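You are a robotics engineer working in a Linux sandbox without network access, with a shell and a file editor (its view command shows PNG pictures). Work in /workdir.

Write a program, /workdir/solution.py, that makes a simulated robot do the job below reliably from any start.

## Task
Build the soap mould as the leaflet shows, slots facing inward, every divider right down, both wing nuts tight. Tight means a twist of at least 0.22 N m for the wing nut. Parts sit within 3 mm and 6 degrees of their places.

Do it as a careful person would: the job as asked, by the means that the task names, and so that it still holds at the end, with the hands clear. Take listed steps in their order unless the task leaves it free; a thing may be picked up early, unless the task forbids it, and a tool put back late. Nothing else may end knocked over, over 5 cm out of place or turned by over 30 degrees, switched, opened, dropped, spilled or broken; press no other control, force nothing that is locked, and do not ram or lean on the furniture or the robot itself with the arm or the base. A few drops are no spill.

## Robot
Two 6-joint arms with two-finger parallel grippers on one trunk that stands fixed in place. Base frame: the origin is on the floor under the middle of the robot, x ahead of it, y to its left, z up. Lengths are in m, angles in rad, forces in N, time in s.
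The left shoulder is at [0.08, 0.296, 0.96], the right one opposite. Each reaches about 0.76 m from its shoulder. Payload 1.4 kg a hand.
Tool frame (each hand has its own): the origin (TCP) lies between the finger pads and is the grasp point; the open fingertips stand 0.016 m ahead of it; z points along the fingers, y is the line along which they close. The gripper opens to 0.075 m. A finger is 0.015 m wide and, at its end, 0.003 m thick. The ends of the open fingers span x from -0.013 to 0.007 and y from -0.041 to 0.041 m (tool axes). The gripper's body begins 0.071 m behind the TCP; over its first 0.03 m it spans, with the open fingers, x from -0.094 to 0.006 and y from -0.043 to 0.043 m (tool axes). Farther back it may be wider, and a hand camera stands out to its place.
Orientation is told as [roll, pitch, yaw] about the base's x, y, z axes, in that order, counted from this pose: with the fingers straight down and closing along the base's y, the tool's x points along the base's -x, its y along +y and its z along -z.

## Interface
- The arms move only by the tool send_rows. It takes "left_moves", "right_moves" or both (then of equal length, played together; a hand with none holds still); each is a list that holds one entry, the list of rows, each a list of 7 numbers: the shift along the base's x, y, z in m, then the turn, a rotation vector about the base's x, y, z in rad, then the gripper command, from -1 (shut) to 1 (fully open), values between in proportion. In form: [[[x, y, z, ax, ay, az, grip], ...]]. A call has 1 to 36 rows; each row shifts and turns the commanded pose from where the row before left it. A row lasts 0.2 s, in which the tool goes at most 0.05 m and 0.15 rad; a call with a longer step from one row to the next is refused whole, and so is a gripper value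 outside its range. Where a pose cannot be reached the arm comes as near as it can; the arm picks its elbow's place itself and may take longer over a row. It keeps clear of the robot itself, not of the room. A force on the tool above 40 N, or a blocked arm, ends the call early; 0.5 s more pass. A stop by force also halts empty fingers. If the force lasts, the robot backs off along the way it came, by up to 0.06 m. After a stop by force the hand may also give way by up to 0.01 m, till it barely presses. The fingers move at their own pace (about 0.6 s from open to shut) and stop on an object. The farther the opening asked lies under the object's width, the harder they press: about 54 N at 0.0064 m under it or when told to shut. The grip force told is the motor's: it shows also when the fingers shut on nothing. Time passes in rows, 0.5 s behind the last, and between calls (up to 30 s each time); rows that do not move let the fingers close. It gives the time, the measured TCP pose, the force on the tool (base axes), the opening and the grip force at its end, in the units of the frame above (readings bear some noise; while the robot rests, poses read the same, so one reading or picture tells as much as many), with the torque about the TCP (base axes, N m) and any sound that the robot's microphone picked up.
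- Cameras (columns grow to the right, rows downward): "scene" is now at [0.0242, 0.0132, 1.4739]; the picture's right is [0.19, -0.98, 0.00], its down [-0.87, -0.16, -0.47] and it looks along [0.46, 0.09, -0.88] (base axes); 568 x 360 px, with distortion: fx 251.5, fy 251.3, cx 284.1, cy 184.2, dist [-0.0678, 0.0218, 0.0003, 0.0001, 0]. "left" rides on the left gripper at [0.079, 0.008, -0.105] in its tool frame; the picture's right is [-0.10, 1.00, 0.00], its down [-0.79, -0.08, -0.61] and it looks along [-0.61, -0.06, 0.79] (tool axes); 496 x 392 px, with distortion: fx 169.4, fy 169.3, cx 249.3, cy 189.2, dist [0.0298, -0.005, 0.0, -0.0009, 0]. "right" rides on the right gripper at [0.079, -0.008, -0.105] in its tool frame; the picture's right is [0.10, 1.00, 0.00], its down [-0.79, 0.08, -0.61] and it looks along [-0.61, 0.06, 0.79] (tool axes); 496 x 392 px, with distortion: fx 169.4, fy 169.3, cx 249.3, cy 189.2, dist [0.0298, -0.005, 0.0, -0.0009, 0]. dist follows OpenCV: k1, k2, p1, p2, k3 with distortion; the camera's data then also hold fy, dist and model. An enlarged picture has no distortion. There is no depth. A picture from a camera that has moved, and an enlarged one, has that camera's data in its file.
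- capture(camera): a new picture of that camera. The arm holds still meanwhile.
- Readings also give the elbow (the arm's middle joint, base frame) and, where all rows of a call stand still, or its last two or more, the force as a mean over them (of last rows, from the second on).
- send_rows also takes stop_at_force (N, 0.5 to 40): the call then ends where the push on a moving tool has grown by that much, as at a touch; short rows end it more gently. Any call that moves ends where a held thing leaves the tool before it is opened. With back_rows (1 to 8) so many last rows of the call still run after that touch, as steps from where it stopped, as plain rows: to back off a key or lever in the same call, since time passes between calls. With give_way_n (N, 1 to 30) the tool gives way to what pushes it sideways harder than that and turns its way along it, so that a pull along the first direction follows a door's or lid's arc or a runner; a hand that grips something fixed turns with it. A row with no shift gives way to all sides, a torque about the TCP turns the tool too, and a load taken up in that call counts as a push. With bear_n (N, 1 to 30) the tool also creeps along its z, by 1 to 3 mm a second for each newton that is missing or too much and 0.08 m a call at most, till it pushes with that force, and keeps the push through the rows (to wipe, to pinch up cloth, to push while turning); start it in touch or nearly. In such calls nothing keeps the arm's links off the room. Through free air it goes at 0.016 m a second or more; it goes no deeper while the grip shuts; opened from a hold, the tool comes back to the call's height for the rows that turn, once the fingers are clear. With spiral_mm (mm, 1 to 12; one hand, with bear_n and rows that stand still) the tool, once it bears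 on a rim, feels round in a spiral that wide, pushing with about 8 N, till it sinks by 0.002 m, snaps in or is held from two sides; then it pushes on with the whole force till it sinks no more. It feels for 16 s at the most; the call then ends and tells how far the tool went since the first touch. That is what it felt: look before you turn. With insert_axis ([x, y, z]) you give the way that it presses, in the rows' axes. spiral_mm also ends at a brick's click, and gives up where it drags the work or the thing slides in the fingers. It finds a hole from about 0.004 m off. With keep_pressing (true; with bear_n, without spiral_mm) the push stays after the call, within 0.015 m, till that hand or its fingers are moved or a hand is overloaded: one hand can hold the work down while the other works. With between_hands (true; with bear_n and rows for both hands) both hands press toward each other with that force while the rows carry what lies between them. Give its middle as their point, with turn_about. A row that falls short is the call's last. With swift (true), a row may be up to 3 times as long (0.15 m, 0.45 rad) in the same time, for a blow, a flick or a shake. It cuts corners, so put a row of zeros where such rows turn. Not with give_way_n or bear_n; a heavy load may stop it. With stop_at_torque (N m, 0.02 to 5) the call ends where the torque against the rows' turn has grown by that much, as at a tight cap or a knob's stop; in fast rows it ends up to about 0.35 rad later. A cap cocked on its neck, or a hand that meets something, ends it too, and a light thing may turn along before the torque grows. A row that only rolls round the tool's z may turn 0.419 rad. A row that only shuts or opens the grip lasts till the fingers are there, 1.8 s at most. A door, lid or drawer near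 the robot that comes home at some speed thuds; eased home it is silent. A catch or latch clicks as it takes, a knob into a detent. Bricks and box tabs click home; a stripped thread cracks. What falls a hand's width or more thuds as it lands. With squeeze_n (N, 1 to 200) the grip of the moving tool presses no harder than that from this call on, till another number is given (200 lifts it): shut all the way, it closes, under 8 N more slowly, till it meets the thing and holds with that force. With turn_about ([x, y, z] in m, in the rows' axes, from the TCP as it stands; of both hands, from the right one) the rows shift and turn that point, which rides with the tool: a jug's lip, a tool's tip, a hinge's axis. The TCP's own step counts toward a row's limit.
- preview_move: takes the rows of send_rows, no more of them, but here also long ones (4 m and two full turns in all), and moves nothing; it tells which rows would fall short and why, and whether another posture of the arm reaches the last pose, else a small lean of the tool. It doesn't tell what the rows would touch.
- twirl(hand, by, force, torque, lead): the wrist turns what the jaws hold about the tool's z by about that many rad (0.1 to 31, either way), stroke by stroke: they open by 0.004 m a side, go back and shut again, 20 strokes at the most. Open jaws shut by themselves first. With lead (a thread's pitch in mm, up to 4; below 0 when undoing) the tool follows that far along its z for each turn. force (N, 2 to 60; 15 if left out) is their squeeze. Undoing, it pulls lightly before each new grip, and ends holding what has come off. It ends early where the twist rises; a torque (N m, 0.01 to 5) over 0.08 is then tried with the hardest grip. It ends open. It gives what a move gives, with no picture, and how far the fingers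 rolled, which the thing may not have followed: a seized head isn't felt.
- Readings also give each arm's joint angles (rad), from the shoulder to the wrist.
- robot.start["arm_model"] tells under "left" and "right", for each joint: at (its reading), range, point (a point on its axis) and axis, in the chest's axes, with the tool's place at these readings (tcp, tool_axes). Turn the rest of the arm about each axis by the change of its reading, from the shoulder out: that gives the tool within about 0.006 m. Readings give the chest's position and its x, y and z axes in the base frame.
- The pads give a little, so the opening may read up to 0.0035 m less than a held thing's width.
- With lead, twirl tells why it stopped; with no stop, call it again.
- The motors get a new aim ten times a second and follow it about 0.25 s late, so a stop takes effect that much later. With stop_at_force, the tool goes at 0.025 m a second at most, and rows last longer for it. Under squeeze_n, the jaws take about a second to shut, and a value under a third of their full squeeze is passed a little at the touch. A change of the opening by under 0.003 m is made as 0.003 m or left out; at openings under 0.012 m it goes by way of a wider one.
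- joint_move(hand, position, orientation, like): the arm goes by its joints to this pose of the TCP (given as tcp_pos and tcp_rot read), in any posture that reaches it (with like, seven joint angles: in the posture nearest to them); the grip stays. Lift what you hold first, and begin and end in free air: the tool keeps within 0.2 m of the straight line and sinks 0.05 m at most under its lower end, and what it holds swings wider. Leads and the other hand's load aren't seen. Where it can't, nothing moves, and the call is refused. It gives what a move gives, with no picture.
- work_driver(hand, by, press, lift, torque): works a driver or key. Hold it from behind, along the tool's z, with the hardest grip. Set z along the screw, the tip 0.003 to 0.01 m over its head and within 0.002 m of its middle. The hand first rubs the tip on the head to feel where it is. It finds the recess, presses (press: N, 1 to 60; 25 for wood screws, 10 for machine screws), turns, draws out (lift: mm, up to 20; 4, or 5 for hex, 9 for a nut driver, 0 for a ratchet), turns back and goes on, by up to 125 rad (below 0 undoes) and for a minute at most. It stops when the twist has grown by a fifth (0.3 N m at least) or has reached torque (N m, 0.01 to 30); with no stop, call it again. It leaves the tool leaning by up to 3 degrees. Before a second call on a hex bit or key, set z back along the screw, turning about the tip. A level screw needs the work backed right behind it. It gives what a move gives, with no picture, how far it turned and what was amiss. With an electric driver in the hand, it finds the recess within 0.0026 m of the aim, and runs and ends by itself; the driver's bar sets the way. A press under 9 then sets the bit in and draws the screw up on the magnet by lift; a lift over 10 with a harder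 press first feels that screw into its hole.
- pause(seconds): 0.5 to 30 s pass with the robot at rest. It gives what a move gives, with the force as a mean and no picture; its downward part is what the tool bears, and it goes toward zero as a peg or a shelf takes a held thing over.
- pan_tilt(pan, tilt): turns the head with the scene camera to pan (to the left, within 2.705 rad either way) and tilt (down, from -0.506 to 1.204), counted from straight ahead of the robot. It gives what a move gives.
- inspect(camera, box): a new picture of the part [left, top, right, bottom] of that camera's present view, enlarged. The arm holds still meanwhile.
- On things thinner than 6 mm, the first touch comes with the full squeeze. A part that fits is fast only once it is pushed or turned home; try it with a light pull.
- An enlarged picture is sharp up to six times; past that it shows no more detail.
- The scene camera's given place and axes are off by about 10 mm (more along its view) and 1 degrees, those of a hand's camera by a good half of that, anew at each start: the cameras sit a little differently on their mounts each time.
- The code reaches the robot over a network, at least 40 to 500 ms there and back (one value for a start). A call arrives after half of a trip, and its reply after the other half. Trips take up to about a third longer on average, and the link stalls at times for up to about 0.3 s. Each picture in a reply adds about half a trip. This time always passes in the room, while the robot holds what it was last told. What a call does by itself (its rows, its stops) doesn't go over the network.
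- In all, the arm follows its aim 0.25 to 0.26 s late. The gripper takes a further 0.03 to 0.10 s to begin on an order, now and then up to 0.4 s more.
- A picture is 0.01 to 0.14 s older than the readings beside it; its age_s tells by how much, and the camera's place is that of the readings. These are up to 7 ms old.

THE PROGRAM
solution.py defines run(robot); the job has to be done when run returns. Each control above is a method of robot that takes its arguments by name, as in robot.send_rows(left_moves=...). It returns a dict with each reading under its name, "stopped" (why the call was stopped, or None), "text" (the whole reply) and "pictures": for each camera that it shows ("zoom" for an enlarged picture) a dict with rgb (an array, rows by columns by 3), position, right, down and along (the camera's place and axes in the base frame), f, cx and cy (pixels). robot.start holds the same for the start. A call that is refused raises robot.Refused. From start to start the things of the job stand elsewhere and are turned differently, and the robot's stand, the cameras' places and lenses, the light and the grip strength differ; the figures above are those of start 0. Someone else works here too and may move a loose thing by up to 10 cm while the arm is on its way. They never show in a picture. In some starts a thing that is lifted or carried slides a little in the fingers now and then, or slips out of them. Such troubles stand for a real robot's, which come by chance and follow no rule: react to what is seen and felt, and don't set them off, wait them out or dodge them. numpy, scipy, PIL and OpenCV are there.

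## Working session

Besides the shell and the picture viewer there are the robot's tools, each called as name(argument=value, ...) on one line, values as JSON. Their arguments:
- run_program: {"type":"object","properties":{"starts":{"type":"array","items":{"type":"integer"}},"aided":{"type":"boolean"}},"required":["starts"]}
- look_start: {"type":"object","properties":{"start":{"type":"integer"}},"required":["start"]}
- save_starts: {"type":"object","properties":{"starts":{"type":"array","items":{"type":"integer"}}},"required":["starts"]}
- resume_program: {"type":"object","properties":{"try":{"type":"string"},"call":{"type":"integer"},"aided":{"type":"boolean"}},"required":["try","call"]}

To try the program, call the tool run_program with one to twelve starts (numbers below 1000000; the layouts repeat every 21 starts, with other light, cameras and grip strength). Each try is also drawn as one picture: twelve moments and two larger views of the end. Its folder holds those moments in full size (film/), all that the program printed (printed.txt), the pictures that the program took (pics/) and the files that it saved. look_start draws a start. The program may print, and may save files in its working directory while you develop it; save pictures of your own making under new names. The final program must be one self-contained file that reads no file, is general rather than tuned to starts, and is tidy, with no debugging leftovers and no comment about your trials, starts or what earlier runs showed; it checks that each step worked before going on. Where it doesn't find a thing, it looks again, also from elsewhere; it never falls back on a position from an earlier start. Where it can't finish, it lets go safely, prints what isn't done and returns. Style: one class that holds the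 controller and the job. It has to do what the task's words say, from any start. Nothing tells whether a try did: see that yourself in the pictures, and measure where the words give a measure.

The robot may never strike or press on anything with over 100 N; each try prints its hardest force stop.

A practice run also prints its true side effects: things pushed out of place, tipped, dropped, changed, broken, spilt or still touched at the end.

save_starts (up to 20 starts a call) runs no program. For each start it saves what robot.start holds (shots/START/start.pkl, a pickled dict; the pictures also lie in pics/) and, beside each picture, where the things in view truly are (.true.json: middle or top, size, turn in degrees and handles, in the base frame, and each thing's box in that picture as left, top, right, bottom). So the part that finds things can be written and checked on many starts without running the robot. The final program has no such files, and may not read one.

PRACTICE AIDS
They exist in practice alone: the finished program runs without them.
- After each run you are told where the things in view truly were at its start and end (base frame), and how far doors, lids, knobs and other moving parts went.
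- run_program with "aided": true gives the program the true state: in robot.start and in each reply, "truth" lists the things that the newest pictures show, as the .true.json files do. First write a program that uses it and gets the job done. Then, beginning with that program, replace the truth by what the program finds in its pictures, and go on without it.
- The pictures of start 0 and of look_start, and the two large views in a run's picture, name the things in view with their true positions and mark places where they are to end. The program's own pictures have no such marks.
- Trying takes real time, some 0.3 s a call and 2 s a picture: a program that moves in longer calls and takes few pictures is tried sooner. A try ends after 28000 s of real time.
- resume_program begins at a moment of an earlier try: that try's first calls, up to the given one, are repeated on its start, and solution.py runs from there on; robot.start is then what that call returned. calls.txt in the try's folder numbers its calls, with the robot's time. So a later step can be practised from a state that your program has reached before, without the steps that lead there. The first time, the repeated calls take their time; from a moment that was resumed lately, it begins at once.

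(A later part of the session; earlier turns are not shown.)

```bash
cd /workdir && cat src/h_hand.py
```

```text
    # -------------------------------------------------------------- handling

    def approach(self, arm, part, tool, opening, sink=0.0):
        """Brings the open jaws round a part, to a tool pose in its frame, looking twice on the way down."""
        arm.opening = opening
        self.travel(arm, inverse(arm.chain, raised(part.pose @ tool, 0.055))[0])
        tip = apply(part.pose @ tool, (0, 0, 0.016))
        over = apply(part.pose, part.shape.corners)[:, 2].max() - tip[2] + 0.008
        for doubt in ((6 * MM, 2 * DEG), (2 * MM, 1 * DEG)):
            if not self.look(arm, part, doubt=doubt):
                raise Setback(f"the {part.shape.name} is no longer in its place")
            if doubt[0] > 2 * MM:
                self.settle(arm, raised(part.pose @ tool, over), within=2 * MM)
        self.settle(arm, part.pose @ tool, within=1.5 * MM, tries=2)
        if sink:
            self.slide(arm, raised(part.pose @ tool, -sink), pace=0.1, shiver=0.7)
        miss = gap(self.tool(arm), part.pose @ tool)
        DEBUG('  approach miss', dev(inv(part.pose @ tool) @ self.tool(arm)), arm.force)
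        if norm(miss[:3]) > 6 * MM + sink:
            raise Setback(f"the jaws did not get round the {part.shape.name}")

    def pick(self, plan, part):
        arm, grasp = plan.arm, plan.grasp
        self.approach(arm, part, plan.approach, WIDE_OPEN if max(map(abs, plan.slop)) > 20 else grasp.opening,
                      grasp.sink)
        self.grip(arm, 0, squeeze_n=20 if grasp.sink else 200)
        DEBUG('  width', arm.width, grasp.width)
        if abs(arm.width - grasp.width + 1 * MM) > 2.8 * MM:
            raise Setback(f"the jaws did not shut on the {part.shape.name}")
        miss = gap(np.eye(4), inv(self.tool(arm)) @ part.pose @ plan.approach) * (1, 0, 1, 0, 1, 0)
        part.held, part.on, arm.load = pose(miss[:3], turn(miss[3:])) @ inv(grasp.tool), None, part
        arm.grasped = arm.width
        self.slide(arm, raised(self.tool(arm), 0.02), raised(self.tool(arm), 0.06), pace=0.35)
        self.check_load(arm)

    def check_load(self, arm):
        """Makes sure that the load is still in the jaws, and measures how it sits there."""
        part = arm.load
        if arm.width > arm.grasped - 2 * MM:
            body = Record(shape=part.shape, pose=inv(arm.mount) @ part.held, held=True, slack=SLIPPED)
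            view = self.picture(arm, apply(body.pose, part.shape.at))
            covers = [(jaws(round(arm.width / MM)), inv(arm.mount))]
            result = fit([view], np.eye(4), ROUGH, [body], covers, narrowing(0.04 * view.f))
            result.view, result.covers, result.bodies, result.shift, result.fix = view, covers, [body], np.eye(4), np.eye(4); REPORT(self, arm, 'load', part, result)
            if body.match > 0.6:
                part.held = arm.mount @ body.pose
            return
        raise Setback(f"the {part.shape.name} slipped out of the jaws")

    def release(self, arm, opening):
        """Takes the strain off the arm and opens the jaws."""
        self.send(arm, [arm.angles + arm.sag])
        if arm.load:
            arm.load.pose, arm.load.held, arm.load = self.tool(arm) @ arm.load.held, None, None
        self.grip(arm, opening)

    def withdraw(self, arm, lift=0.055):
        here = self.tool(arm)
        self.slide(arm, raised(here, 0.02), pace=0.25, shiver=0.7)
        self.slide(arm, raised(here, lift), pace=0.6)

    def let_go(self, arm, lift=0.055):
        self.release(arm, min(arm.width + RELEASE, WIDE_OPEN))
        self.withdraw(arm, lift)

    def put_down(self, arm, frame):
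        """Sets the load on the table."""
        part = arm.load
        self.travel(arm, inverse(arm.chain, raised(frame @ inv(part.held), 0.05))[0])
        self.check_load(arm)
        self.settle(arm, raised(frame @ inv(part.held), 0.008), within=2 * MM)
        self.slide(arm, raised(frame @ inv(part.held), -0.007), pace=0.15, shiver=0.7)
        DEBUG('  put', dev(inv(frame) @ self.tool(arm) @ part.held), arm.force)
        self.let_go(arm)
        rest = max(part.shape.rests, key=lambda entry: entry[2, :3] @ part.pose[2, :3])
        place = part.pose @ inv(rest)
        part.pose = level(*place[:2, 3], TABLE, yaw_of(place)) @ rest
        if not self.look(arm, part):
            raise Setback(f"the {part.shape.name} did not stay as it was set down")

    def fetch(self, part, goals, extra=0.0):
        """Gets a part into a hand that can take it to one of the goals. Returns the plan for that."""
        for _ in range(4):
            if self.group(part)[0].guesses:
                self.examine(self.group(part)[0])
            plan = self.plan(part, goals, extra)
            self.pick(plan, part)
            if plan.direct:
                return plan
            self.put_down(plan.arm, plan.goal)
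        raise Setback(f"no grasp takes the {part.shape.name} to its place")

    def set_aside(self, part):
        """Moves a part to a free place; a nut is stood up on the way."""
        leans = [turn([angle * DEG, 0, 0]) for angle in ((-22, 22) if part.shape is NUT else (0,))]
        rests = [pose(-UP * (part.shape.corners @ lean[2]).min(), lean) for lean in leans]
        frames, costs = self.spots(part, rests)
        plan = self.fetch(part, frames, costs[:, None])
        self.put_down(plan.arm, plan.goal)

    # -------------------------------------------------------------- the base

    def choose_way(self):
        """Poses that lead the base, clear of the dividers' block, to where both arms can work all over it."""
        start, rack = self.base.pose, self.group(self.block)
        blocked = np.any([footprint(apply(part.pose, part.shape.corners)) for part in rack], 0)
        space = cv2.distanceTransform((~blocked).astype(np.uint8), cv2.DIST_L2, 5) * CELL
        yaw = yaw_of(start) + wrap(np.pi / 2 - yaw_of(start), np.pi)
        rim, ways = BASE.at[BASE.at[:, 2] < 5 * MM], []
        loose = [apply(part.pose, part.shape.corners) for part in self.parts if part.shape in LOOSE and not part.on]
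        for x, y in product(np.arange(0.35, 0.5, 0.01), np.arange(-0.06, 0.13, 0.02)):
            end = np.array([x, y, yaw])
            if not self.top[cells_of(apply(level(x, y, TABLE, yaw), 1.08 * rim))].all():
                continue
            first = np.r_[start[:2, 3], yaw_of(start)]
            for bend, via in enumerate(((first + end) / 2, (x, first[1], yaw), (first[0], y, yaw))):
                way = [level(a, b, TABLE, c) for a, b, c in np.r_[np.linspace(first, via, 12), np.linspace(via, end, 12)]]
                gaps = np.array([space[cells_of(apply(frame, rim))].min() for frame in way])
                tight = (min(0.04, gaps[0]) - gaps.min()).clip(0) + (0.04 - gaps[-1]).clip(0)
                swept = np.concatenate([apply(frame, 1.25 * rim[::8]) for frame in way])
                inside = hull_planes(np.vstack([swept - UP, swept + UP]))[None]
                in_the_way = sum(depth_in(inside, corners).max() > 0 for corners in loose)
                ways.append((2 * x + abs(y) + 0.02 * bool(bend) + 8 * tight + 0.04 * in_the_way, way))
        if not ways:
            raise Setback("there is no room to work on the base")
        return min(ways, key=lambda entry: entry[0])[1]

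    def drag(self, stud, shift):
        """Pulls the base along the table by one of its studs."""
        grasps = [grasp for grasp in BASE.grasps if grasp.tool[0, 3] * stud[0] > 0]
        tools = self.base.pose @ np.array([grasp.tool for grasp in grasps])
        options = []
        for arm, share in product(self.arms, (1, 0.6)):
            extra = self.effort(arm, pose(share * shift) @ tools) + [grasp.cost for grasp in grasps] + 8 * (1 - share)
            costs = self.cheapest(arm, tools[None], extra, [grasps[0].opening] * len(grasps), self.things())[0]
            options.append((costs.min(), arm, grasps[costs.argmin()], share))
        cost, arm, grasp, share = min(options, key=lambda entry: entry[0])
        if cost == np.inf:
            raise Setback("the base is out of reach")
        self.approach(arm, self.base, grasp.tool, grasp.opening)
        self.grip(arm, 0, squeeze_n=200)
        if arm.width < 4 * MM:
            raise Setback("the jaws did not shut on the stud")
        start, before = self.tool(arm), self.base.pose
        self.slide(arm, moved(start, share * shift + 0.01 * unit(shift)), pace=0.25)
        done = (self.tool(arm) - start)[:3, 3] * (1, 1, 0)
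        DEBUG('  dragged', arm.side, shift * 1e3, done * 1e3, arm.force)
        self.let_go(arm, 0.075)
        lever = 1.8 * before[:3, :3] @ stud
        spin = np.arctan2(np.cross(lever, done)[2], lever @ (lever + done))
        self.base.pose = about(apply(before, stud), UP * spin, done) @ before
        if not self.look(arm, self.base, doubt=(15 * MM, 6 * DEG)):
            raise Setback("the base is not where it was pulled to")
        DEBUG('  spin', spin / DEG, wrap(yaw_of(self.base.pose) - yaw_of(before)) / DEG)

    def bring_base(self):
        """Clears the way and draws the base within good reach."""
        way = self.choose_way()
        self.reserved = np.any([footprint(apply(frame, BASE.corners), 0.025) for frame in way], 0)
        for part in self.parts:
            if part.shape in LOOSE and not part.on and (self.reserved & footprint(apply(part.pose, part.shape.corners))).any():
                self.set_aside(part)
        studs = np.array([seat[:3, 3] for seat in NUT.seats])
        track = np.array([apply(frame, studs) for frame in way])
        for _ in range(30):
            shifts = track - apply(self.base.pose, studs)
            lengths = norm(shifts, axis=2).max(1)
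            DEBUG('base', self.base.pose[:2, 3] * 1e3, yaw_of(self.base.pose) / DEG, 'left', lengths[-1])
            if lengths[-1] < 0.015:
                self.reserved = footprint(apply(self.base.pose, BASE.corners), 0.025)
                self.base.done = True
                return
            ahead = shifts[np.flatnonzero(lengths <= max(0.075, lengths.min() + 0.02))[-1]]
            pull = norm(ahead, axis=1) + 0.3 * (ahead * unit(studs * (1, 0, 0) @ self.base.pose[:3, :3].T)).sum(1)
            self.drag(studs[pull.argmax()], ahead[pull.argmax()])
        raise Setback("the base would not come nearer")

    # -------------------------------------------------------------- fitting the parts

    def watch(self, arm, seat):
        """Brings the other hand to where its camera sees the load's way into a seat from the side."""
        other, part = self.other(arm), arm.load
        goal = self.base.pose @ seat
        point = apply(goal, part.shape.middle + UP * part.shape.drop / 2)
        radial = np.arctan2(*(point - other.chain.points[0])[1::-1])
        low, high = (self.hand(raised(goal @ inv(part.held), height), arm.width, part) for height in (0, 0.1))
        other.fix, other.opening, options = np.eye(4), WIDE_OPEN, []
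        for posture in self.vantages(other, point, 0.3, radial, 54 * DEG):
            tool = forward(other.chain, posture)
            hand = self.hand(tool, WIDE_OPEN)
            if self.room(hand, low + high, 0.05) >= 0.05 and self.room(hand, self.things()) >= 0.03:
                back = inv(tool @ other.mount)
                scene = [(shape, back @ frame) for shape, frame in self.things() + low + hand[:1]]
                seen = edges_in_sight(part.shape, back @ goal, scene)[0]
                options.append((len(seen) * norm(unit(point - inv(back)[:3, 3])[:2]) ** 2, posture))
                if len(options) == 12:
                    break
        if not options:
            raise Setback(f"there is no place to watch the {part.shape.name} from")
        self.travel(other, max(options, key=lambda option: option[0])[1], alone=False)
        DEBUG('  watch', np.array([o[0] for o in options]).round(), self.camera(other)[:3, 3], (self.posture(other) - max(options, key=lambda option: option[0])[1]) / DEG)

    def side_view(self, arm, part):
        """Measures with the other hand's camera how high and how level a part is over the base."""
        other = self.other(arm)
        camera, frame = self.camera(other), self.tool(arm) @ part.held if arm.load else part.pose
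        bodies = [self.body(each) for each in self.group(self.base) if each is not part]
        bodies.append(Record(shape=part.shape, pose=frame, held=False, slack=SINKING))
        hands = self.hand(self.tool(arm), arm.width) + self.hand(self.tool(other), other.width)[:1]
        covers = [(shape, inv(camera) @ place) for shape, place in hands]
        points = np.vstack([apply(frame, part.shape.corners), apply(self.base.pose, BASE.corners)])
        view = self.picture(other, apply(inv(camera), points), 6)
        result = fit([view], camera, ROUGH / 9, bodies, covers, narrowing(0.04 * view.f))
        result.view, result.covers, result.bodies, result.shift, result.fix = view, covers, bodies, np.eye(4), np.eye(4); REPORT(self, other, 'side', part, result); DEBUG('   change', dev(inv(frame) @ bodies[-1].pose))
        if not made_out(bodies[:-1]) or bodies[-1].support < 20:
            raise Setback(f"the {part.shape.name} cannot be made out over the base")
        other.fix = result.camera @ inv(camera) @ other.fix
        if arm.load:
            part.held = inv(self.tool(arm)) @ bodies[-1].pose
        return bodies[-1].pose

    def over_seat(self, arm, seat, height, aside=(0, 0)):
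        """The tool's pose that has the load at a height over its seat."""
        return self.base.pose @ seat @ pose((*aside, height)) @ inv(arm.load.held)

    def sight_seat(self, arm, seat, doubt):
        """Measures the load and its seat through the holding hand's camera, the end under the camera closely."""
        part = arm.load
        points = np.vstack([apply(frame, part.shape.at) for frame in (self.base.pose @ seat, self.tool(arm) @ part.held)])
        _, down, along = apply(inv(self.camera(arm)), points).T
        nearest = points[down / along < (down / along).min() + 0.25]
        spots = [points, nearest] if doubt[0] < 3 * MM else [np.vstack([points, apply(self.base.pose, BASE.corners)])]
        if not self.look(arm, self.base, *spots, doubt=doubt):
            raise Setback("the base is no longer in its place")

    def height_over(self, arm, part, seat):
        """How far the part's higher end is from being right down."""
        frame = inv(self.base.pose @ seat) @ self.side_view(arm, part)
        DEBUG('  at', dev(frame), arm.force)
        return frame[2, 3] + abs(frame[2, 0]) * part.shape.high[0]

    def line_up(self, arm, seat):
        """Brings the load over its seat, which is a pose in the base's frame."""
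        self.travel(arm, inverse(arm.chain, self.over_seat(arm, seat, max(arm.load.shape.drop + 0.025, 0.05)))[0])
        self.check_load(arm)
        self.sight_seat(arm, seat, (6 * MM, 2 * DEG))

    def feel_in(self, arm, seat, rim, radius):
        """Sets the load lightly on a rim at a height over its seat, and circles there so that it drops in."""
        self.settle(arm, self.over_seat(arm, seat, rim + 0.005))
        self.sight_seat(arm, seat, (2 * MM, 0.7 * DEG))
        self.settle(arm, self.over_seat(arm, seat, rim + 0.0015), within=0.9 * MM)
        DEBUG('  from', dev(inv(self.base.pose @ seat) @ self.tool(arm) @ arm.load.held))
        circling = [self.over_seat(arm, seat, rim - 0.004, radius * np.sin(k * np.pi / 24) * np.array([np.cos(k), np.sin(k)]))
                    for k in range(24 if radius else 1)]
        self.slide(arm, *circling, self.over_seat(arm, seat, rim - 0.009), pace=0.05, shiver=1)

    def insert(self, arm, seat):
        """Lowers the load into its seat and lets go once it is right down."""
        part, rim = arm.load, arm.load.shape.drop
        self.line_up(arm, seat)
        self.watch(arm, seat)
        self.side_view(arm, part)
        for radius in FEELING:
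            self.feel_in(arm, seat, rim, radius)
            if self.height_over(arm, part, seat) < rim - 2.2 * MM:
                self.slide(arm, self.over_seat(arm, seat, -0.008), pace=0.12, shiver=1, stop_at_force=15)
                rim = self.height_over(arm, part, seat)
                if rim < 1.5 * MM:
                    break
        else:
            raise Setback(f"the {part.shape.name} would not go in")
        self.let_go(arm)
        part.pose, part.on = self.base.pose @ seat, self.base
        if self.height_over(arm, part, seat) > 1.8 * MM:
            raise Setback(f"the {part.shape.name} did not stay right down")

    def free_seats(self, shape):
        placed = [inv(self.base.pose) @ part.pose for part in self.group(self.base) if part.shape is shape]
        return [seat for seat in shape.seats if all(norm((seat - frame)[:3, 3]) > 0.025 for frame in placed)]

    def fit_in(self, part):
        """Puts a part into one of the free seats."""
        seats = self.free_seats(part.shape)
        if part.shape not in (SIDE, END):
            seats += [seat @ level(0, 0, 0, np.pi) for seat in seats]
        plan = self.fetch(part, self.base.pose @ np.array(seats))
        self.insert(plan.arm, seats[plan.index])
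        part.done = True
```

```bash
cd /workdir && cat src/i_nut.py src/j_job.py src/z_run.py x/dbg.py x/e9.py build.py s.py d.py
```

```text
    # -------------------------------------------------------------- the wing nuts

    def turning(self, seat, height, yaws, tool=TURNING[0].tool):
        """The tool's poses on a nut at a height over its seat, for each of some yaws."""
        return self.base.pose @ seat @ pose(UP * height, turn(np.outer(yaws, UP))) @ tool

    def stands(self, seats):
        """For each arm and nut's seat: the effort of a stroke, the arm, and the seat turned to face that arm."""
        for arm, seat in product(self.arms, seats):
            x, y, _ = seat[:3, 3] - apply(inv(self.base.pose), arm.chain.points[0])
            facing = level(*seat[:3, 3], np.arctan2(y, x))
            yield self.effort(arm, self.turning(facing, 0, STROKE)).max(), arm, facing

    def nut_state(self, arm, part, seat):
        """A nut's height over its seat and its yaw there."""
        frame = inv(self.base.pose @ seat) @ (self.tool(arm) @ part.held if arm.load else part.pose)
        return frame[2, 3], yaw_of(frame)

    def start_nut(self, part):
        """Stands a nut up, takes it by its boss and slips it on a free stud. Returns the arm and the seat."""
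        for _ in range(5):
            if part.guesses:
                self.examine(part)
            if part.pose[2, 2] > 0.7:
                break
            self.set_aside(part)
        else:
            raise Setback("the wing nut would not stand up")
        goals = list(product(self.stands(self.free_seats(NUT)), (0, np.pi)))
        extra = np.full((2, len(goals), len(NUT.grasps)), np.inf)
        for k, ((effort, arm, _), _) in enumerate(goals):
            extra[self.arms.index(arm), k, -len(TURNING):] = effort
        plan = self.fetch(part, np.array([self.base.pose @ stand[2] @ level(0, 0, 0, flip) for stand, flip in goals]), extra)
        _, arm, seat = goals[plan.index][0]
        part.held = part.held @ level(0, 0, 0, np.pi * (part.held[0, 0] > 0))
        start = seat @ level(0, 0, 0, STROKE[0])
        self.line_up(arm, start)
        for radius in FEELING:
            self.feel_in(arm, start, NUT.drop, radius)
            if self.nut_state(arm, part, seat)[0] < NUT.drop - 4.5 * MM:
                part.on = self.base
                return arm, seat
            self.check_load(arm)
        raise Setback("the wing nut would not go on its stud")

    def take_nut(self, arm, part, seat):
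        """Turns the open jaws back round a nut on its stud and shuts them on it."""
        def state():
            height, yaw = self.nut_state(arm, part, seat)
            return max(height, 2 * MM), wrap(yaw - 15 * DEG, np.pi) + 15 * DEG

        now = yaw_of(inv(self.base.pose @ seat) @ self.tool(arm) @ inv(TURNING[0].tool))
        height, yaw = state()
        self.slide(arm, *self.turning(seat, height + 0.007, np.linspace(now, yaw, 9)))
        if not self.look(arm, part, apply(part.pose, box(*[-0.02, 0.02] * 3)), doubt=(2.5 * MM, 1 * DEG)):
            raise Setback("the wing nut is not on its stud")
        height, yaw = state()
        self.settle(arm, self.turning(seat, height, [yaw])[0])
        self.grip(arm, 0, squeeze_n=200)
        DEBUG('  nut', round(height * 1e3, 2), round(yaw / DEG), 'width', arm.width)
        if abs(arm.width - TURNING[0].width + 1 * MM) > 2.5 * MM:
            raise Setback("the jaws did not shut on the wing nut")
        part.held, arm.load = inv(self.tool(arm)) @ self.base.pose @ seat @ level(0, 0, height, yaw), part

    def twist(self, arm):
        """The mean torque against a clockwise turn, with the hand at rest."""
        readings = []
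        for _ in range(3):
            self.send(arm, [arm.aim] * 2)
            readings.append(arm.torque[2])
        return np.mean(readings)

    def stroke(self, arm, seat, idle):
        """Turns the held nut by up to half a turn. Says whether it is tight; idle collects the free torques."""
        part = arm.load
        height, yaw = self.nut_state(arm, part, seat)
        way = self.turning(seat, height - 0.003, np.linspace(yaw, STROKE[-1], 13)[1:], inv(part.held))
        if not self.slide(arm, *way, pace=0.7 if height > 3.5 * MM else 0.25, stop_at_torque=0.15):
            idle.append(arm.torque[2])
            return False
        friction, start = np.clip(np.median(idle), 0.04, 0.15), self.base.pose
        for step in np.arange(self.nut_state(arm, part, seat)[1], STROKE[-1], -8 * DEG):
            self.slide(arm, *self.turning(seat, height, [step - 8 * DEG], inv(part.held)), pace=0.2)
            twist = self.twist(arm) - friction
            DEBUG('  twist', round(step / DEG), round(twist, 3), 'friction', friction, 'lag', ((arm.aim - arm.angles) / DEG).round(1)[5])
            if twist > TIGHT + 0.02:
                self.look(arm, self.base, doubt=(4 * MM, 4 * DEG))
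                spun = abs(wrap(yaw_of(self.base.pose) - yaw_of(start))) > 4 * DEG
                if twist > TIGHT + 0.12 or spun:
                    return height < 4 * MM
        return False

    def fasten(self, part):
        """Screws a nut down in strokes of half a turn until it is tight."""
        if part.on:
            seat = min(NUT.seats, key=lambda each: norm((self.base.pose @ each - part.pose)[:3, 3]))
            _, arm, seat = min(self.stands([seat]), key=lambda stand: stand[0])
            arm.opening = NUT_OPEN
            self.travel(arm, inverse(arm.chain, self.turning(seat, 0.06, [0])[0])[0])
            self.look(arm, self.base, doubt=(6 * MM, 2 * DEG))
        else:
            arm, seat = self.start_nut(part)
        idle = [0.08]
        for _ in range(24):
            if not arm.load:
                self.take_nut(arm, part, seat)
            part.done = self.stroke(arm, seat, idle)
            frame = level(0, 0, *self.nut_state(arm, part, seat))
            self.release(arm, NUT_OPEN)
            part.pose = self.base.pose @ seat @ frame
            if part.done:
                return self.withdraw(arm)
        raise Setback("the wing nut would not go tight")

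    # -------------------------------------------------------------- the whole job

    def free_hands(self):
        """After a setback: raises both hands clear. A part that is still well held stays in its hand."""
        for arm in self.arms:
            part = arm.load
            if part and not part.on and arm.width > arm.grasped - 2 * MM:
                self.withdraw(arm)
            elif self.tool(arm)[2, 3] < TABLE + 0.12:
                self.release(arm, min(arm.width + RELEASE, WIDE_OPEN))
                self.withdraw(arm)
            else:
                self.release(arm, WIDE_OPEN)

    def recover(self):
        """Finds out anew where everything is."""
        self.free_hands()
        known = [self.parts[0]] + [arm.load for arm in self.arms if arm.load]
        for arm in self.arms:
            self.rest(arm)
        self.search_table(self.survey(), known)

    def work(self):
        """Goes through the leaflet's steps from wherever the job stands."""
        if self.parts:
            self.recover()
        else:
            self.take_stock()
        SAVE(self, 'stock')
        if not self.base.done:
            self.bring_base()
            SAVE(self, 'base')
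        for shape in LOOSE:
            while left := [part for part in self.parts if part.shape is shape and not part.done]:
                part = min(left, key=lambda each: (each.on is not self.base, each.held is None, each.pose[0, 3]))
                (self.fasten if shape is NUT else self.fit_in)(part)
                SAVE(self, shape.name)

    def build(self):
        for _ in range(SETBACKS):
            try:
                self.work()
                break
            except (Setback, self.robot.Refused) as trouble:
                print(f"Setback: {trouble}.")
                TROUBLE(self)
        self.free_hands()
        for arm in self.arms:
            self.rest(arm)
        left = [part.shape.name for part in self.parts if part.shape in LOOSE and not part.done]
        print("Not done: " + ", ".join(left) + "." if left else "The mould is built." if self.parts else "Nothing is done.")


def run(robot):
    MouldBuilder(robot).build()


import pickle,os,sys,time
np.set_printoptions(precision=2,suppress=True,linewidth=200)
DEBUG=print
_n=[0]; _calls=[0]; KEEP=[]
_SHAPES=dict(BASE=BASE,SIDE=SIDE,END=END,SPINE=SPINE,CROSS=CROSS,BAR=BAR,NUT=NUT,BLOCK=BLOCK,LEAFLET=LEAFLET)
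def _name(S): return next((k for k,v in _SHAPES.items() if v is S),None)
def _draw(v,scene,res=None,text=None):
    img=v.image.clip(0,255).astype(np.uint8)
    for k,s in res.searches:
        S,T=scene[k]; uv=project(v,apply(T,S.at[s.index]))
        for p,c,t in zip(uv,s.counts,s.trust):
            if abs(p).max()<5000: cv2.circle(img,tuple(int(round(x*8)) for x in p),6,((0,255,0) if t>.05 else (255,0,0)) if c else ((0,200,255) if t>.05 else (0,0,255)),-1,cv2.LINE_AA,3)
    if text: cv2.putText(img,text,(3,14),0,0.5,(255,255,0),1,cv2.LINE_AA)
    return img
def dev(T): g=gap(np.eye(4),T); return np.r_[g[:3]*1e3,g[3:]/DEG].round(1)
def REPORT(m,arm,what,part,r):
    os.makedirs('dbg',exist_ok=True); _n[0]+=1
    scene=[(b.shape,b.pose if b.held else inv(r.camera)@b.pose) for b in r.bodies]
    c=pose(apply(r.bodies[0].pose,r.bodies[0].shape.middle))
    print(f'#{_n[0]}',what,arm.side[0],_name(part.shape),f'z{r.view.f/arm.lens.f:.1f}',' '.join(f'{b.match:.2f}/{b.support:.0f}' for b in r.bodies),'shift',dev(inv(c)@r.shift@c)[[0,1,5]],'fix',dev(inv(c)@r.fix@c)[2:5],
          *(['held',dev(inv(arm.load.held)@arm.mount@r.bodies[-1].pose)] if arm.load else []))
    cv2.imwrite('dbg/%03d.jpg'%_n[0],_draw(r.view,scene,r,'%d %s %s'%(_n[0],what,_name(part.shape)))[...,::-1],[cv2.IMWRITE_JPEG_QUALITY,90])
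    with open('dbg/%03d.pkl'%_n[0],'wb') as f: _P(f).dump(dict(what=what,image=r.view.image.round().clip(0,255).astype(np.uint8),f=r.view.f,centre=r.view.centre,scene=scene,camera=r.camera,
          covers=[(S if _name(S) else round(arm.width*1e3),T) for S,T in r.covers],held=[b.held for b in r.bodies]))
class _P(pickle.Pickler):
    def persistent_id(self,o): return _name(o) if isinstance(o,Record) else None
class _U(pickle.Unpickler):
    def persistent_load(self,k): return _SHAPES[k]
class Counted:
    def __init__(s,r): s.r=r; s.start=r.start; s.Refused=r.Refused
    def __getattr__(s,k):
        def f(**kw): _calls[0]+=1; return getattr(s.r,k)(**kw)
        return f
def SAVE(m,name=''):
    d={k:v for k,v in vars(m).items() if k not in('robot','reply','recover')}
    with open(f'state{_calls[0]}.pkl','wb') as f: _P(f).dump((d,_calls[0]))
    print('== saved',name,'call',_calls[0],'t',m.reply['time'])
def TROUBLE(m):
    import traceback; print('  in',' > '.join(f.name for f in traceback.extract_tb(sys.exc_info()[2])),'call',_calls[0],'t',m.reply['time'])
    SAVE(m,'trouble')
    _troubles[0]+=1
    if _troubles[0]>=MAXT: raise SystemExit
_troubles=[0]; MAXT=3
def BEGIN(robot):
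    """fresh builder, or the one saved at the moment this run resumes from"""
    robot=Counted(robot)
    if robot.start['time']<0.5: return MouldBuilder(robot),True
    m=MouldBuilder.__new__(MouldBuilder); d,_calls[0]=_U(open(open('/workdir/x/resume.txt').read().split()[0],'rb')).load()
    vars(m).update(d); m.robot=robot; m.note(robot.start); return m,False
def run(robot):
    m,fresh=BEGIN(robot)
    if not fresh:
        for p in m.parts:
            if not hasattr(p,'done'): p.done=p is m.base or p.on is m.base
        rec=m.recover
        def once(): m.__dict__.pop('recover')
        if 'trouble' not in open('/workdir/x/resume.txt').read(): m.recover=once
    try: m.build()
    except SystemExit: print('gave up')
import sys,glob
src=''.join(open(f).read() for f in sorted(glob.glob('/workdir/src/[a-y]_*.py')))
src+=open('/workdir/x/dbg.py').read()+open(sys.argv[1]).read() if len(sys.argv)>1 else open('/workdir/src/z_run.py').read()
open('/workdir/solution.py','w').write(src)
compile(src,'solution.py','exec')
"""compact log: python3 s.py RUN [START] [pattern]"""
import sys,glob,re
for d in sorted(sum((glob.glob(f'runs/{int(r):03d}_start*') for r in (range(int(sys.argv[1].split('-')[0]),int(sys.argv[1].split('-')[-1])+1))),[])):
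    L=open(d+'/printed.txt').read().split('\n'); out=[]; tries=0; picks=0; dr=0
    for l in L:
        if l.startswith('  from'): tries+=1
        if l.startswith('plan'): picks+=1
        if l.startswith('  dragged'): dr+=1
        m=re.match(r'== saved (.*) call (\d+)',l)
        if m:
            out.append(f"{''.join(w[0] for w in m[1].split())}{m[2]}:{picks}p{tries}t"+(f'{dr}d' if dr else '')); tries=picks=dr=0
        if l.startswith(('Setback','  in ','Not done','The mould','gave up','Nothing')) or 'Error' in l: out.append('\n    '+l[:170].replace('build > work > ','')+'\n    '*l.startswith('  in'))
    print(d[5:],' '.join(out))
import sys,glob,cv2,numpy as np
run=glob.glob(f'runs/{int(sys.argv[1]):03d}_start{sys.argv[2]}')[0]; sc=float(sys.argv[3]); cols=int(sys.argv[4])
ims=[cv2.resize(cv2.imread(f'{run}/dbg/{int(k):03d}.jpg'),None,fx=sc,fy=sc,interpolation=cv2.INTER_AREA if sc<1 else cv2.INTER_CUBIC) for k in sys.argv[5:]]
cols=min(cols,len(ims)); h=max(i.shape[0] for i in ims);w=max(i.shape[1] for i in ims); W=np.zeros((h*((len(ims)+cols-1)//cols),w*cols,3),np.uint8)
for k,i in enumerate(ims): W[(k//cols)*h:(k//cols)*h+i.shape[0],(k%cols)*w:(k%cols)*w+i.shape[1]]=i
cv2.imwrite('v/m.png',W); print(W.shape)
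```

View /workdir/start0/pics/000_scene.png

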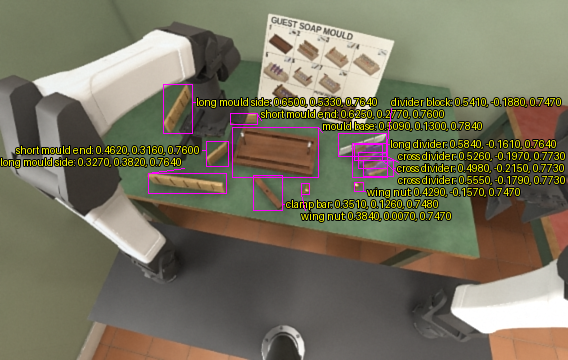

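```bash
cd /workdir && python3 s.py 22-29; tail -60 runs/029_start0/printed.txt | cut -c1-190
```

```text
022_start0 68:0p0t 213:3p0t6d ls252:1p2t ls286:1p1t se317:1p1t se348:1p1t
023_start0 ld383:1p1t cd414:1p1t cd442:1p1t cd472:1p1t cb580:1p9t cb613:1p1t
024_start0 l629:1p0t s637:0p1t
025_start0 s649:0p0t s657:0p0t s665:0p0t
026_start0 s673:0p0t s681:0p0t s691:0p0t s701:0p0t s711:0p0t s713:0p0t
027_start0 s647:0p0t s656:0p0t s666:0p0t s675:0p0t s684:0p0t s694:0p0t s703:0p0t s712:0p0t s721:0p0t s730:0p0t s739:0p0t s750:0p0t s752:0p0t
028_start0 
029_start0 s613:0p0t wn783:1p2t 
    Setback: the wing nut is not on its stud. 
      in fasten > take_nut call 871 t 1649.9
     t871:3p1t s903:0p0t 
    Setback: the wing nut is not on its stud. 
      in fasten > take_nut call 908 t 1698.2
     t908:0p0t s940:0p0t wn970:0p0t 
    The mould is built.
  scores [ 74.53  72.61 -39.03 -42.49]
#24 examine r NUT z6.0 0.81/157 shift [-1.  -0.2  0.9] fix [-1.8 -0.   0. ]
plan wing nut [1.82] right slop (0, 0) tip [ 0.   11.76 19.63] tilt [30, -38] to [ 390.   -210.    742.84] 180
#25 look r NUT z5.9 0.86/161 shift [ 2.   0.4 -0.1] fix [-0.3 -0.1  0.1]
#26 look r NUT z5.9 0.82/166 shift [-0.5 -0.   0.3] fix [ 0.8 -0.1 -0. ]
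  approach miss [ 0.6  0.2  2.7 -0.  -0.1  0. ] [ 0.3 -0.9  1.6]
  width 0.0369 0.037
#27 load r NUT z5.9 0.81/157 shift [0. 0. 0.] fix [0. 0. 0.] held [ 0.1 -0.7  0.1  0.7  0.6 -0.3]
#28 load r NUT z5.9 0.70/136 shift [0. 0. 0.] fix [0. 0. 0.] held [ 0.4  0.7  2.1 -1.  -0.4  0.1]
  put [-2.5 -0.9  2.5 -1.2  0.5 -0.3] [-2.5  0.8  4.9]
#29 look r NUT z6.0 0.73/94 shift [ 0.6 -3.4  0.4] fix [-1.3  0.  -0. ]
plan wing nut [  inf 10.69] right slop (0, 0) tip [ 0.    6.64 25.22] tilt [35, 35] to [330. 240. 740.] 120
#30 look r NUT z6.0 0.72/153 shift [ 0.6 -1.9 -0.6] fix [-0.9  0.1  0. ]
#31 look r NUT z6.0 0.80/157 shift [ 0.2 -1.5 -0.3] fix [ 0.9  0.1 -0. ]
  approach miss [ 1.6 -0.3  2.5 -0.   0.1 -0.1] [ 0.  -0.1  0.5]
  width 0.037 0.037
#32 load r NUT z6.0 0.79/154 shift [0. 0. 0.] fix [0. 0. 0.] held [-0.1 -0.7 -0.1  1.7 -0.2 -0.6]
#33 load r NUT z6.0 0.83/153 shift [0. 0. 0.] fix [0. 0. 0.] held [ 0.  -0.4 -0.2  0.4  0.2 -0.6]
  put [ 3.1 -5.1  4.7 -1.5 -0.4 -0.2] [3.  9.4 1.6]
#34 look r NUT z6.0 0.75/157 shift [-0.7  0.3  0.9] fix [-5.7 -0.1  0.1]
plan wing nut [7.14 7.81] left slop (0, 0) tip [-1.   0.  18.5] tilt [0, 0] to [357.75 137.47 812.  ] 151
#35 look l NUT z5.6 0.62/143 shift [4.3 1.6 1.1] fix [-1.6  0.1  0.1]
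#36 look l NUT z6.0 0.64/147 shift [-0.3  0.1 -0.1] fix [-0.5  0.  -0. ]
  approach miss [-0.1 -0.2 -0.2  0.1 -0.1  0.1] [-0.9  0.9 -0.3]
  width 0.0137 0.015
#37 load l NUT z5.6 0.64/107 shift [0. 0. 0.] fix [0. 0. 0.] held [-0.2 -0.  -0.5 -0.5  0.7 -0. ]
#38 load l NUT z5.6 0.63/115 shift [0. 0. 0.] fix [0. 0. 0.] held [-0.9  0.2  0.4  0.3  2.1 -0.1]
#39 look l BASE z1.5 1.00/133 0.96/81 0.72/92 0.91/89 1.00/16 1.00/60 0.98/133 0.98/208 0.00/0 0.00/0 0.95/114 0.00/0 0.84/116 shift [ 0.2  1.1 -0.1] fix [ 0.5  0.  -0.4] held [-0.2 -0.  -0.
#40 look l BASE z6.0 0.00/25 0.50/2 0.00/0 0.00/0 0.00/0 0.00/0 0.00/13 1.00/240 0.00/0 0.00/0 1.00/116 0.00/0 0.61/195 shift [2.  1.8 0.1] fix [0.9 0.  0.1] held [ 0.5 -0.   0.1  0.  -0.  -
  from [-0.5  0.1 16.9  0.   0.3  0.1]
#41 look l NUT z4.2 0.00/21 0.71/9 0.00/0 0.00/0 0.00/0 0.00/0 0.75/22 0.90/128 0.00/0 0.00/0 0.86/86 0.00/0 0.60/102 shift [0.3 0.4 0.1] fix [-0.3 -0.1  0.1]
  nut 10.26 91 width 0.0137
#42 look l NUT z4.1 0.00/20 0.86/11 0.00/0 0.00/0 0.00/0 0.00/0 0.75/23 0.87/131 0.00/0 0.00/0 0.94/93 0.00/0 0.56/115 shift [ 0.3 -0.4 -0.1] fix [-0.1 -0.1  0.1]
  nut 9.04 91 width 0.0137
#43 look l NUT z4.2 0.00/19 0.86/10 0.00/0 0.00/0 0.00/0 0.00/0 0.75/22 0.88/126 0.00/0 0.00/0 0.94/93 0.00/0 0.55/110 shift [-1.   0.  -0.1] fix [ 0.4 -0.  -0. ]
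Setback: the wing nut is not on its stud.
  in build > work > fasten > take_nut call 871 t 1649.9
== saved trouble call 871 t 1649.9
located base [0.35] [364.08  29.98 740.  ] -89
located divider block [0.55] [ 530. -202.  740.] 122
== saved stock call 903 t 1689.9
#44 look r BASE z1.9 0.99/218 0.94/104 0.95/130 0.82/75 0.89/92 0.96/106 0.98/153 0.73/179 0.72/117 1.00/83 0.97/61 0.65/112 0.44/106 shift [-4.  -1.7  0.5] fix [ 0.8  0.5 -0.3]
#45 look r NUT z4.1 1.00/58 1.00/34 0.60/66 0.00/0 0.00/0 0.00/21 1.00/32 0.50/128 0.00/0 0.00/0 1.00/37 0.00/0 0.39/74 shift [-0.7  0.8  0.2] fix [-0.8 -0.1 -0. ]
Setback: the wing nut is not on its stud.
  in build > work > fasten > take_nut call 908 t 1698.2
== saved trouble call 908 t 1698.2
located base [0.36] [364.19  29.9  740.  ] -90
located divider block [0.56] [ 530. -202.  740.] -58
== saved stock call 940 t 1739.3
#46 look r BASE z1.9 0.99/233 0.96/102 0.94/130 0.91/76 0.89/88 0.96/109 0.97/153 0.92/181 0.71/111 1.00/79 0.97/61 0.70/109 0.72/149 shift [-4.9 -2.4  1.4] fix [ 1.6  0.3 -0.2]
#47 look r NUT z4.2 1.00/84 1.00/36 0.63/47 0.00/0 0.00/0 0.00/16 1.00/23 0.00/126 0.00/0 0.00/0 0.96/39 0.00/0 0.58/109 shift [-0.   2.1  0.2] fix [-1.9 -0.5  0. ]
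  nut 2.56 33 width 0.0137
  twist 32 0.287 friction 0.08 lag 2.8
#48 look r BASE z1.7 0.89/242 0.00/0 0.37/38 0.67/29 1.00/2 0.94/94 0.88/139 1.00/216 0.42/29 0.00/0 1.00/36 0.00/0 0.78/70 0.27/48 shift [ 1.5 -2.  -0.8] fix [ 1.3  0.2 -0. ] held [ 0.   0.
  twist 24 0.227 friction 0.08 lag 2.6
  twist 16 0.19 friction 0.08 lag 2.3
  twist 8 0.503 friction 0.08 lag 3.9
#49 look r BASE z1.6 0.78/243 0.94/55 0.89/90 0.00/64 0.94/66 0.92/57 0.98/184 0.97/185 0.72/147 0.97/82 0.95/30 0.79/91 0.80/68 0.18/45 shift [0.3 0.1 0.1] fix [-0.1  0.  -0.1] held [-0.3 -
== saved wing nut call 970 t 1781.1
The mould is built.
```

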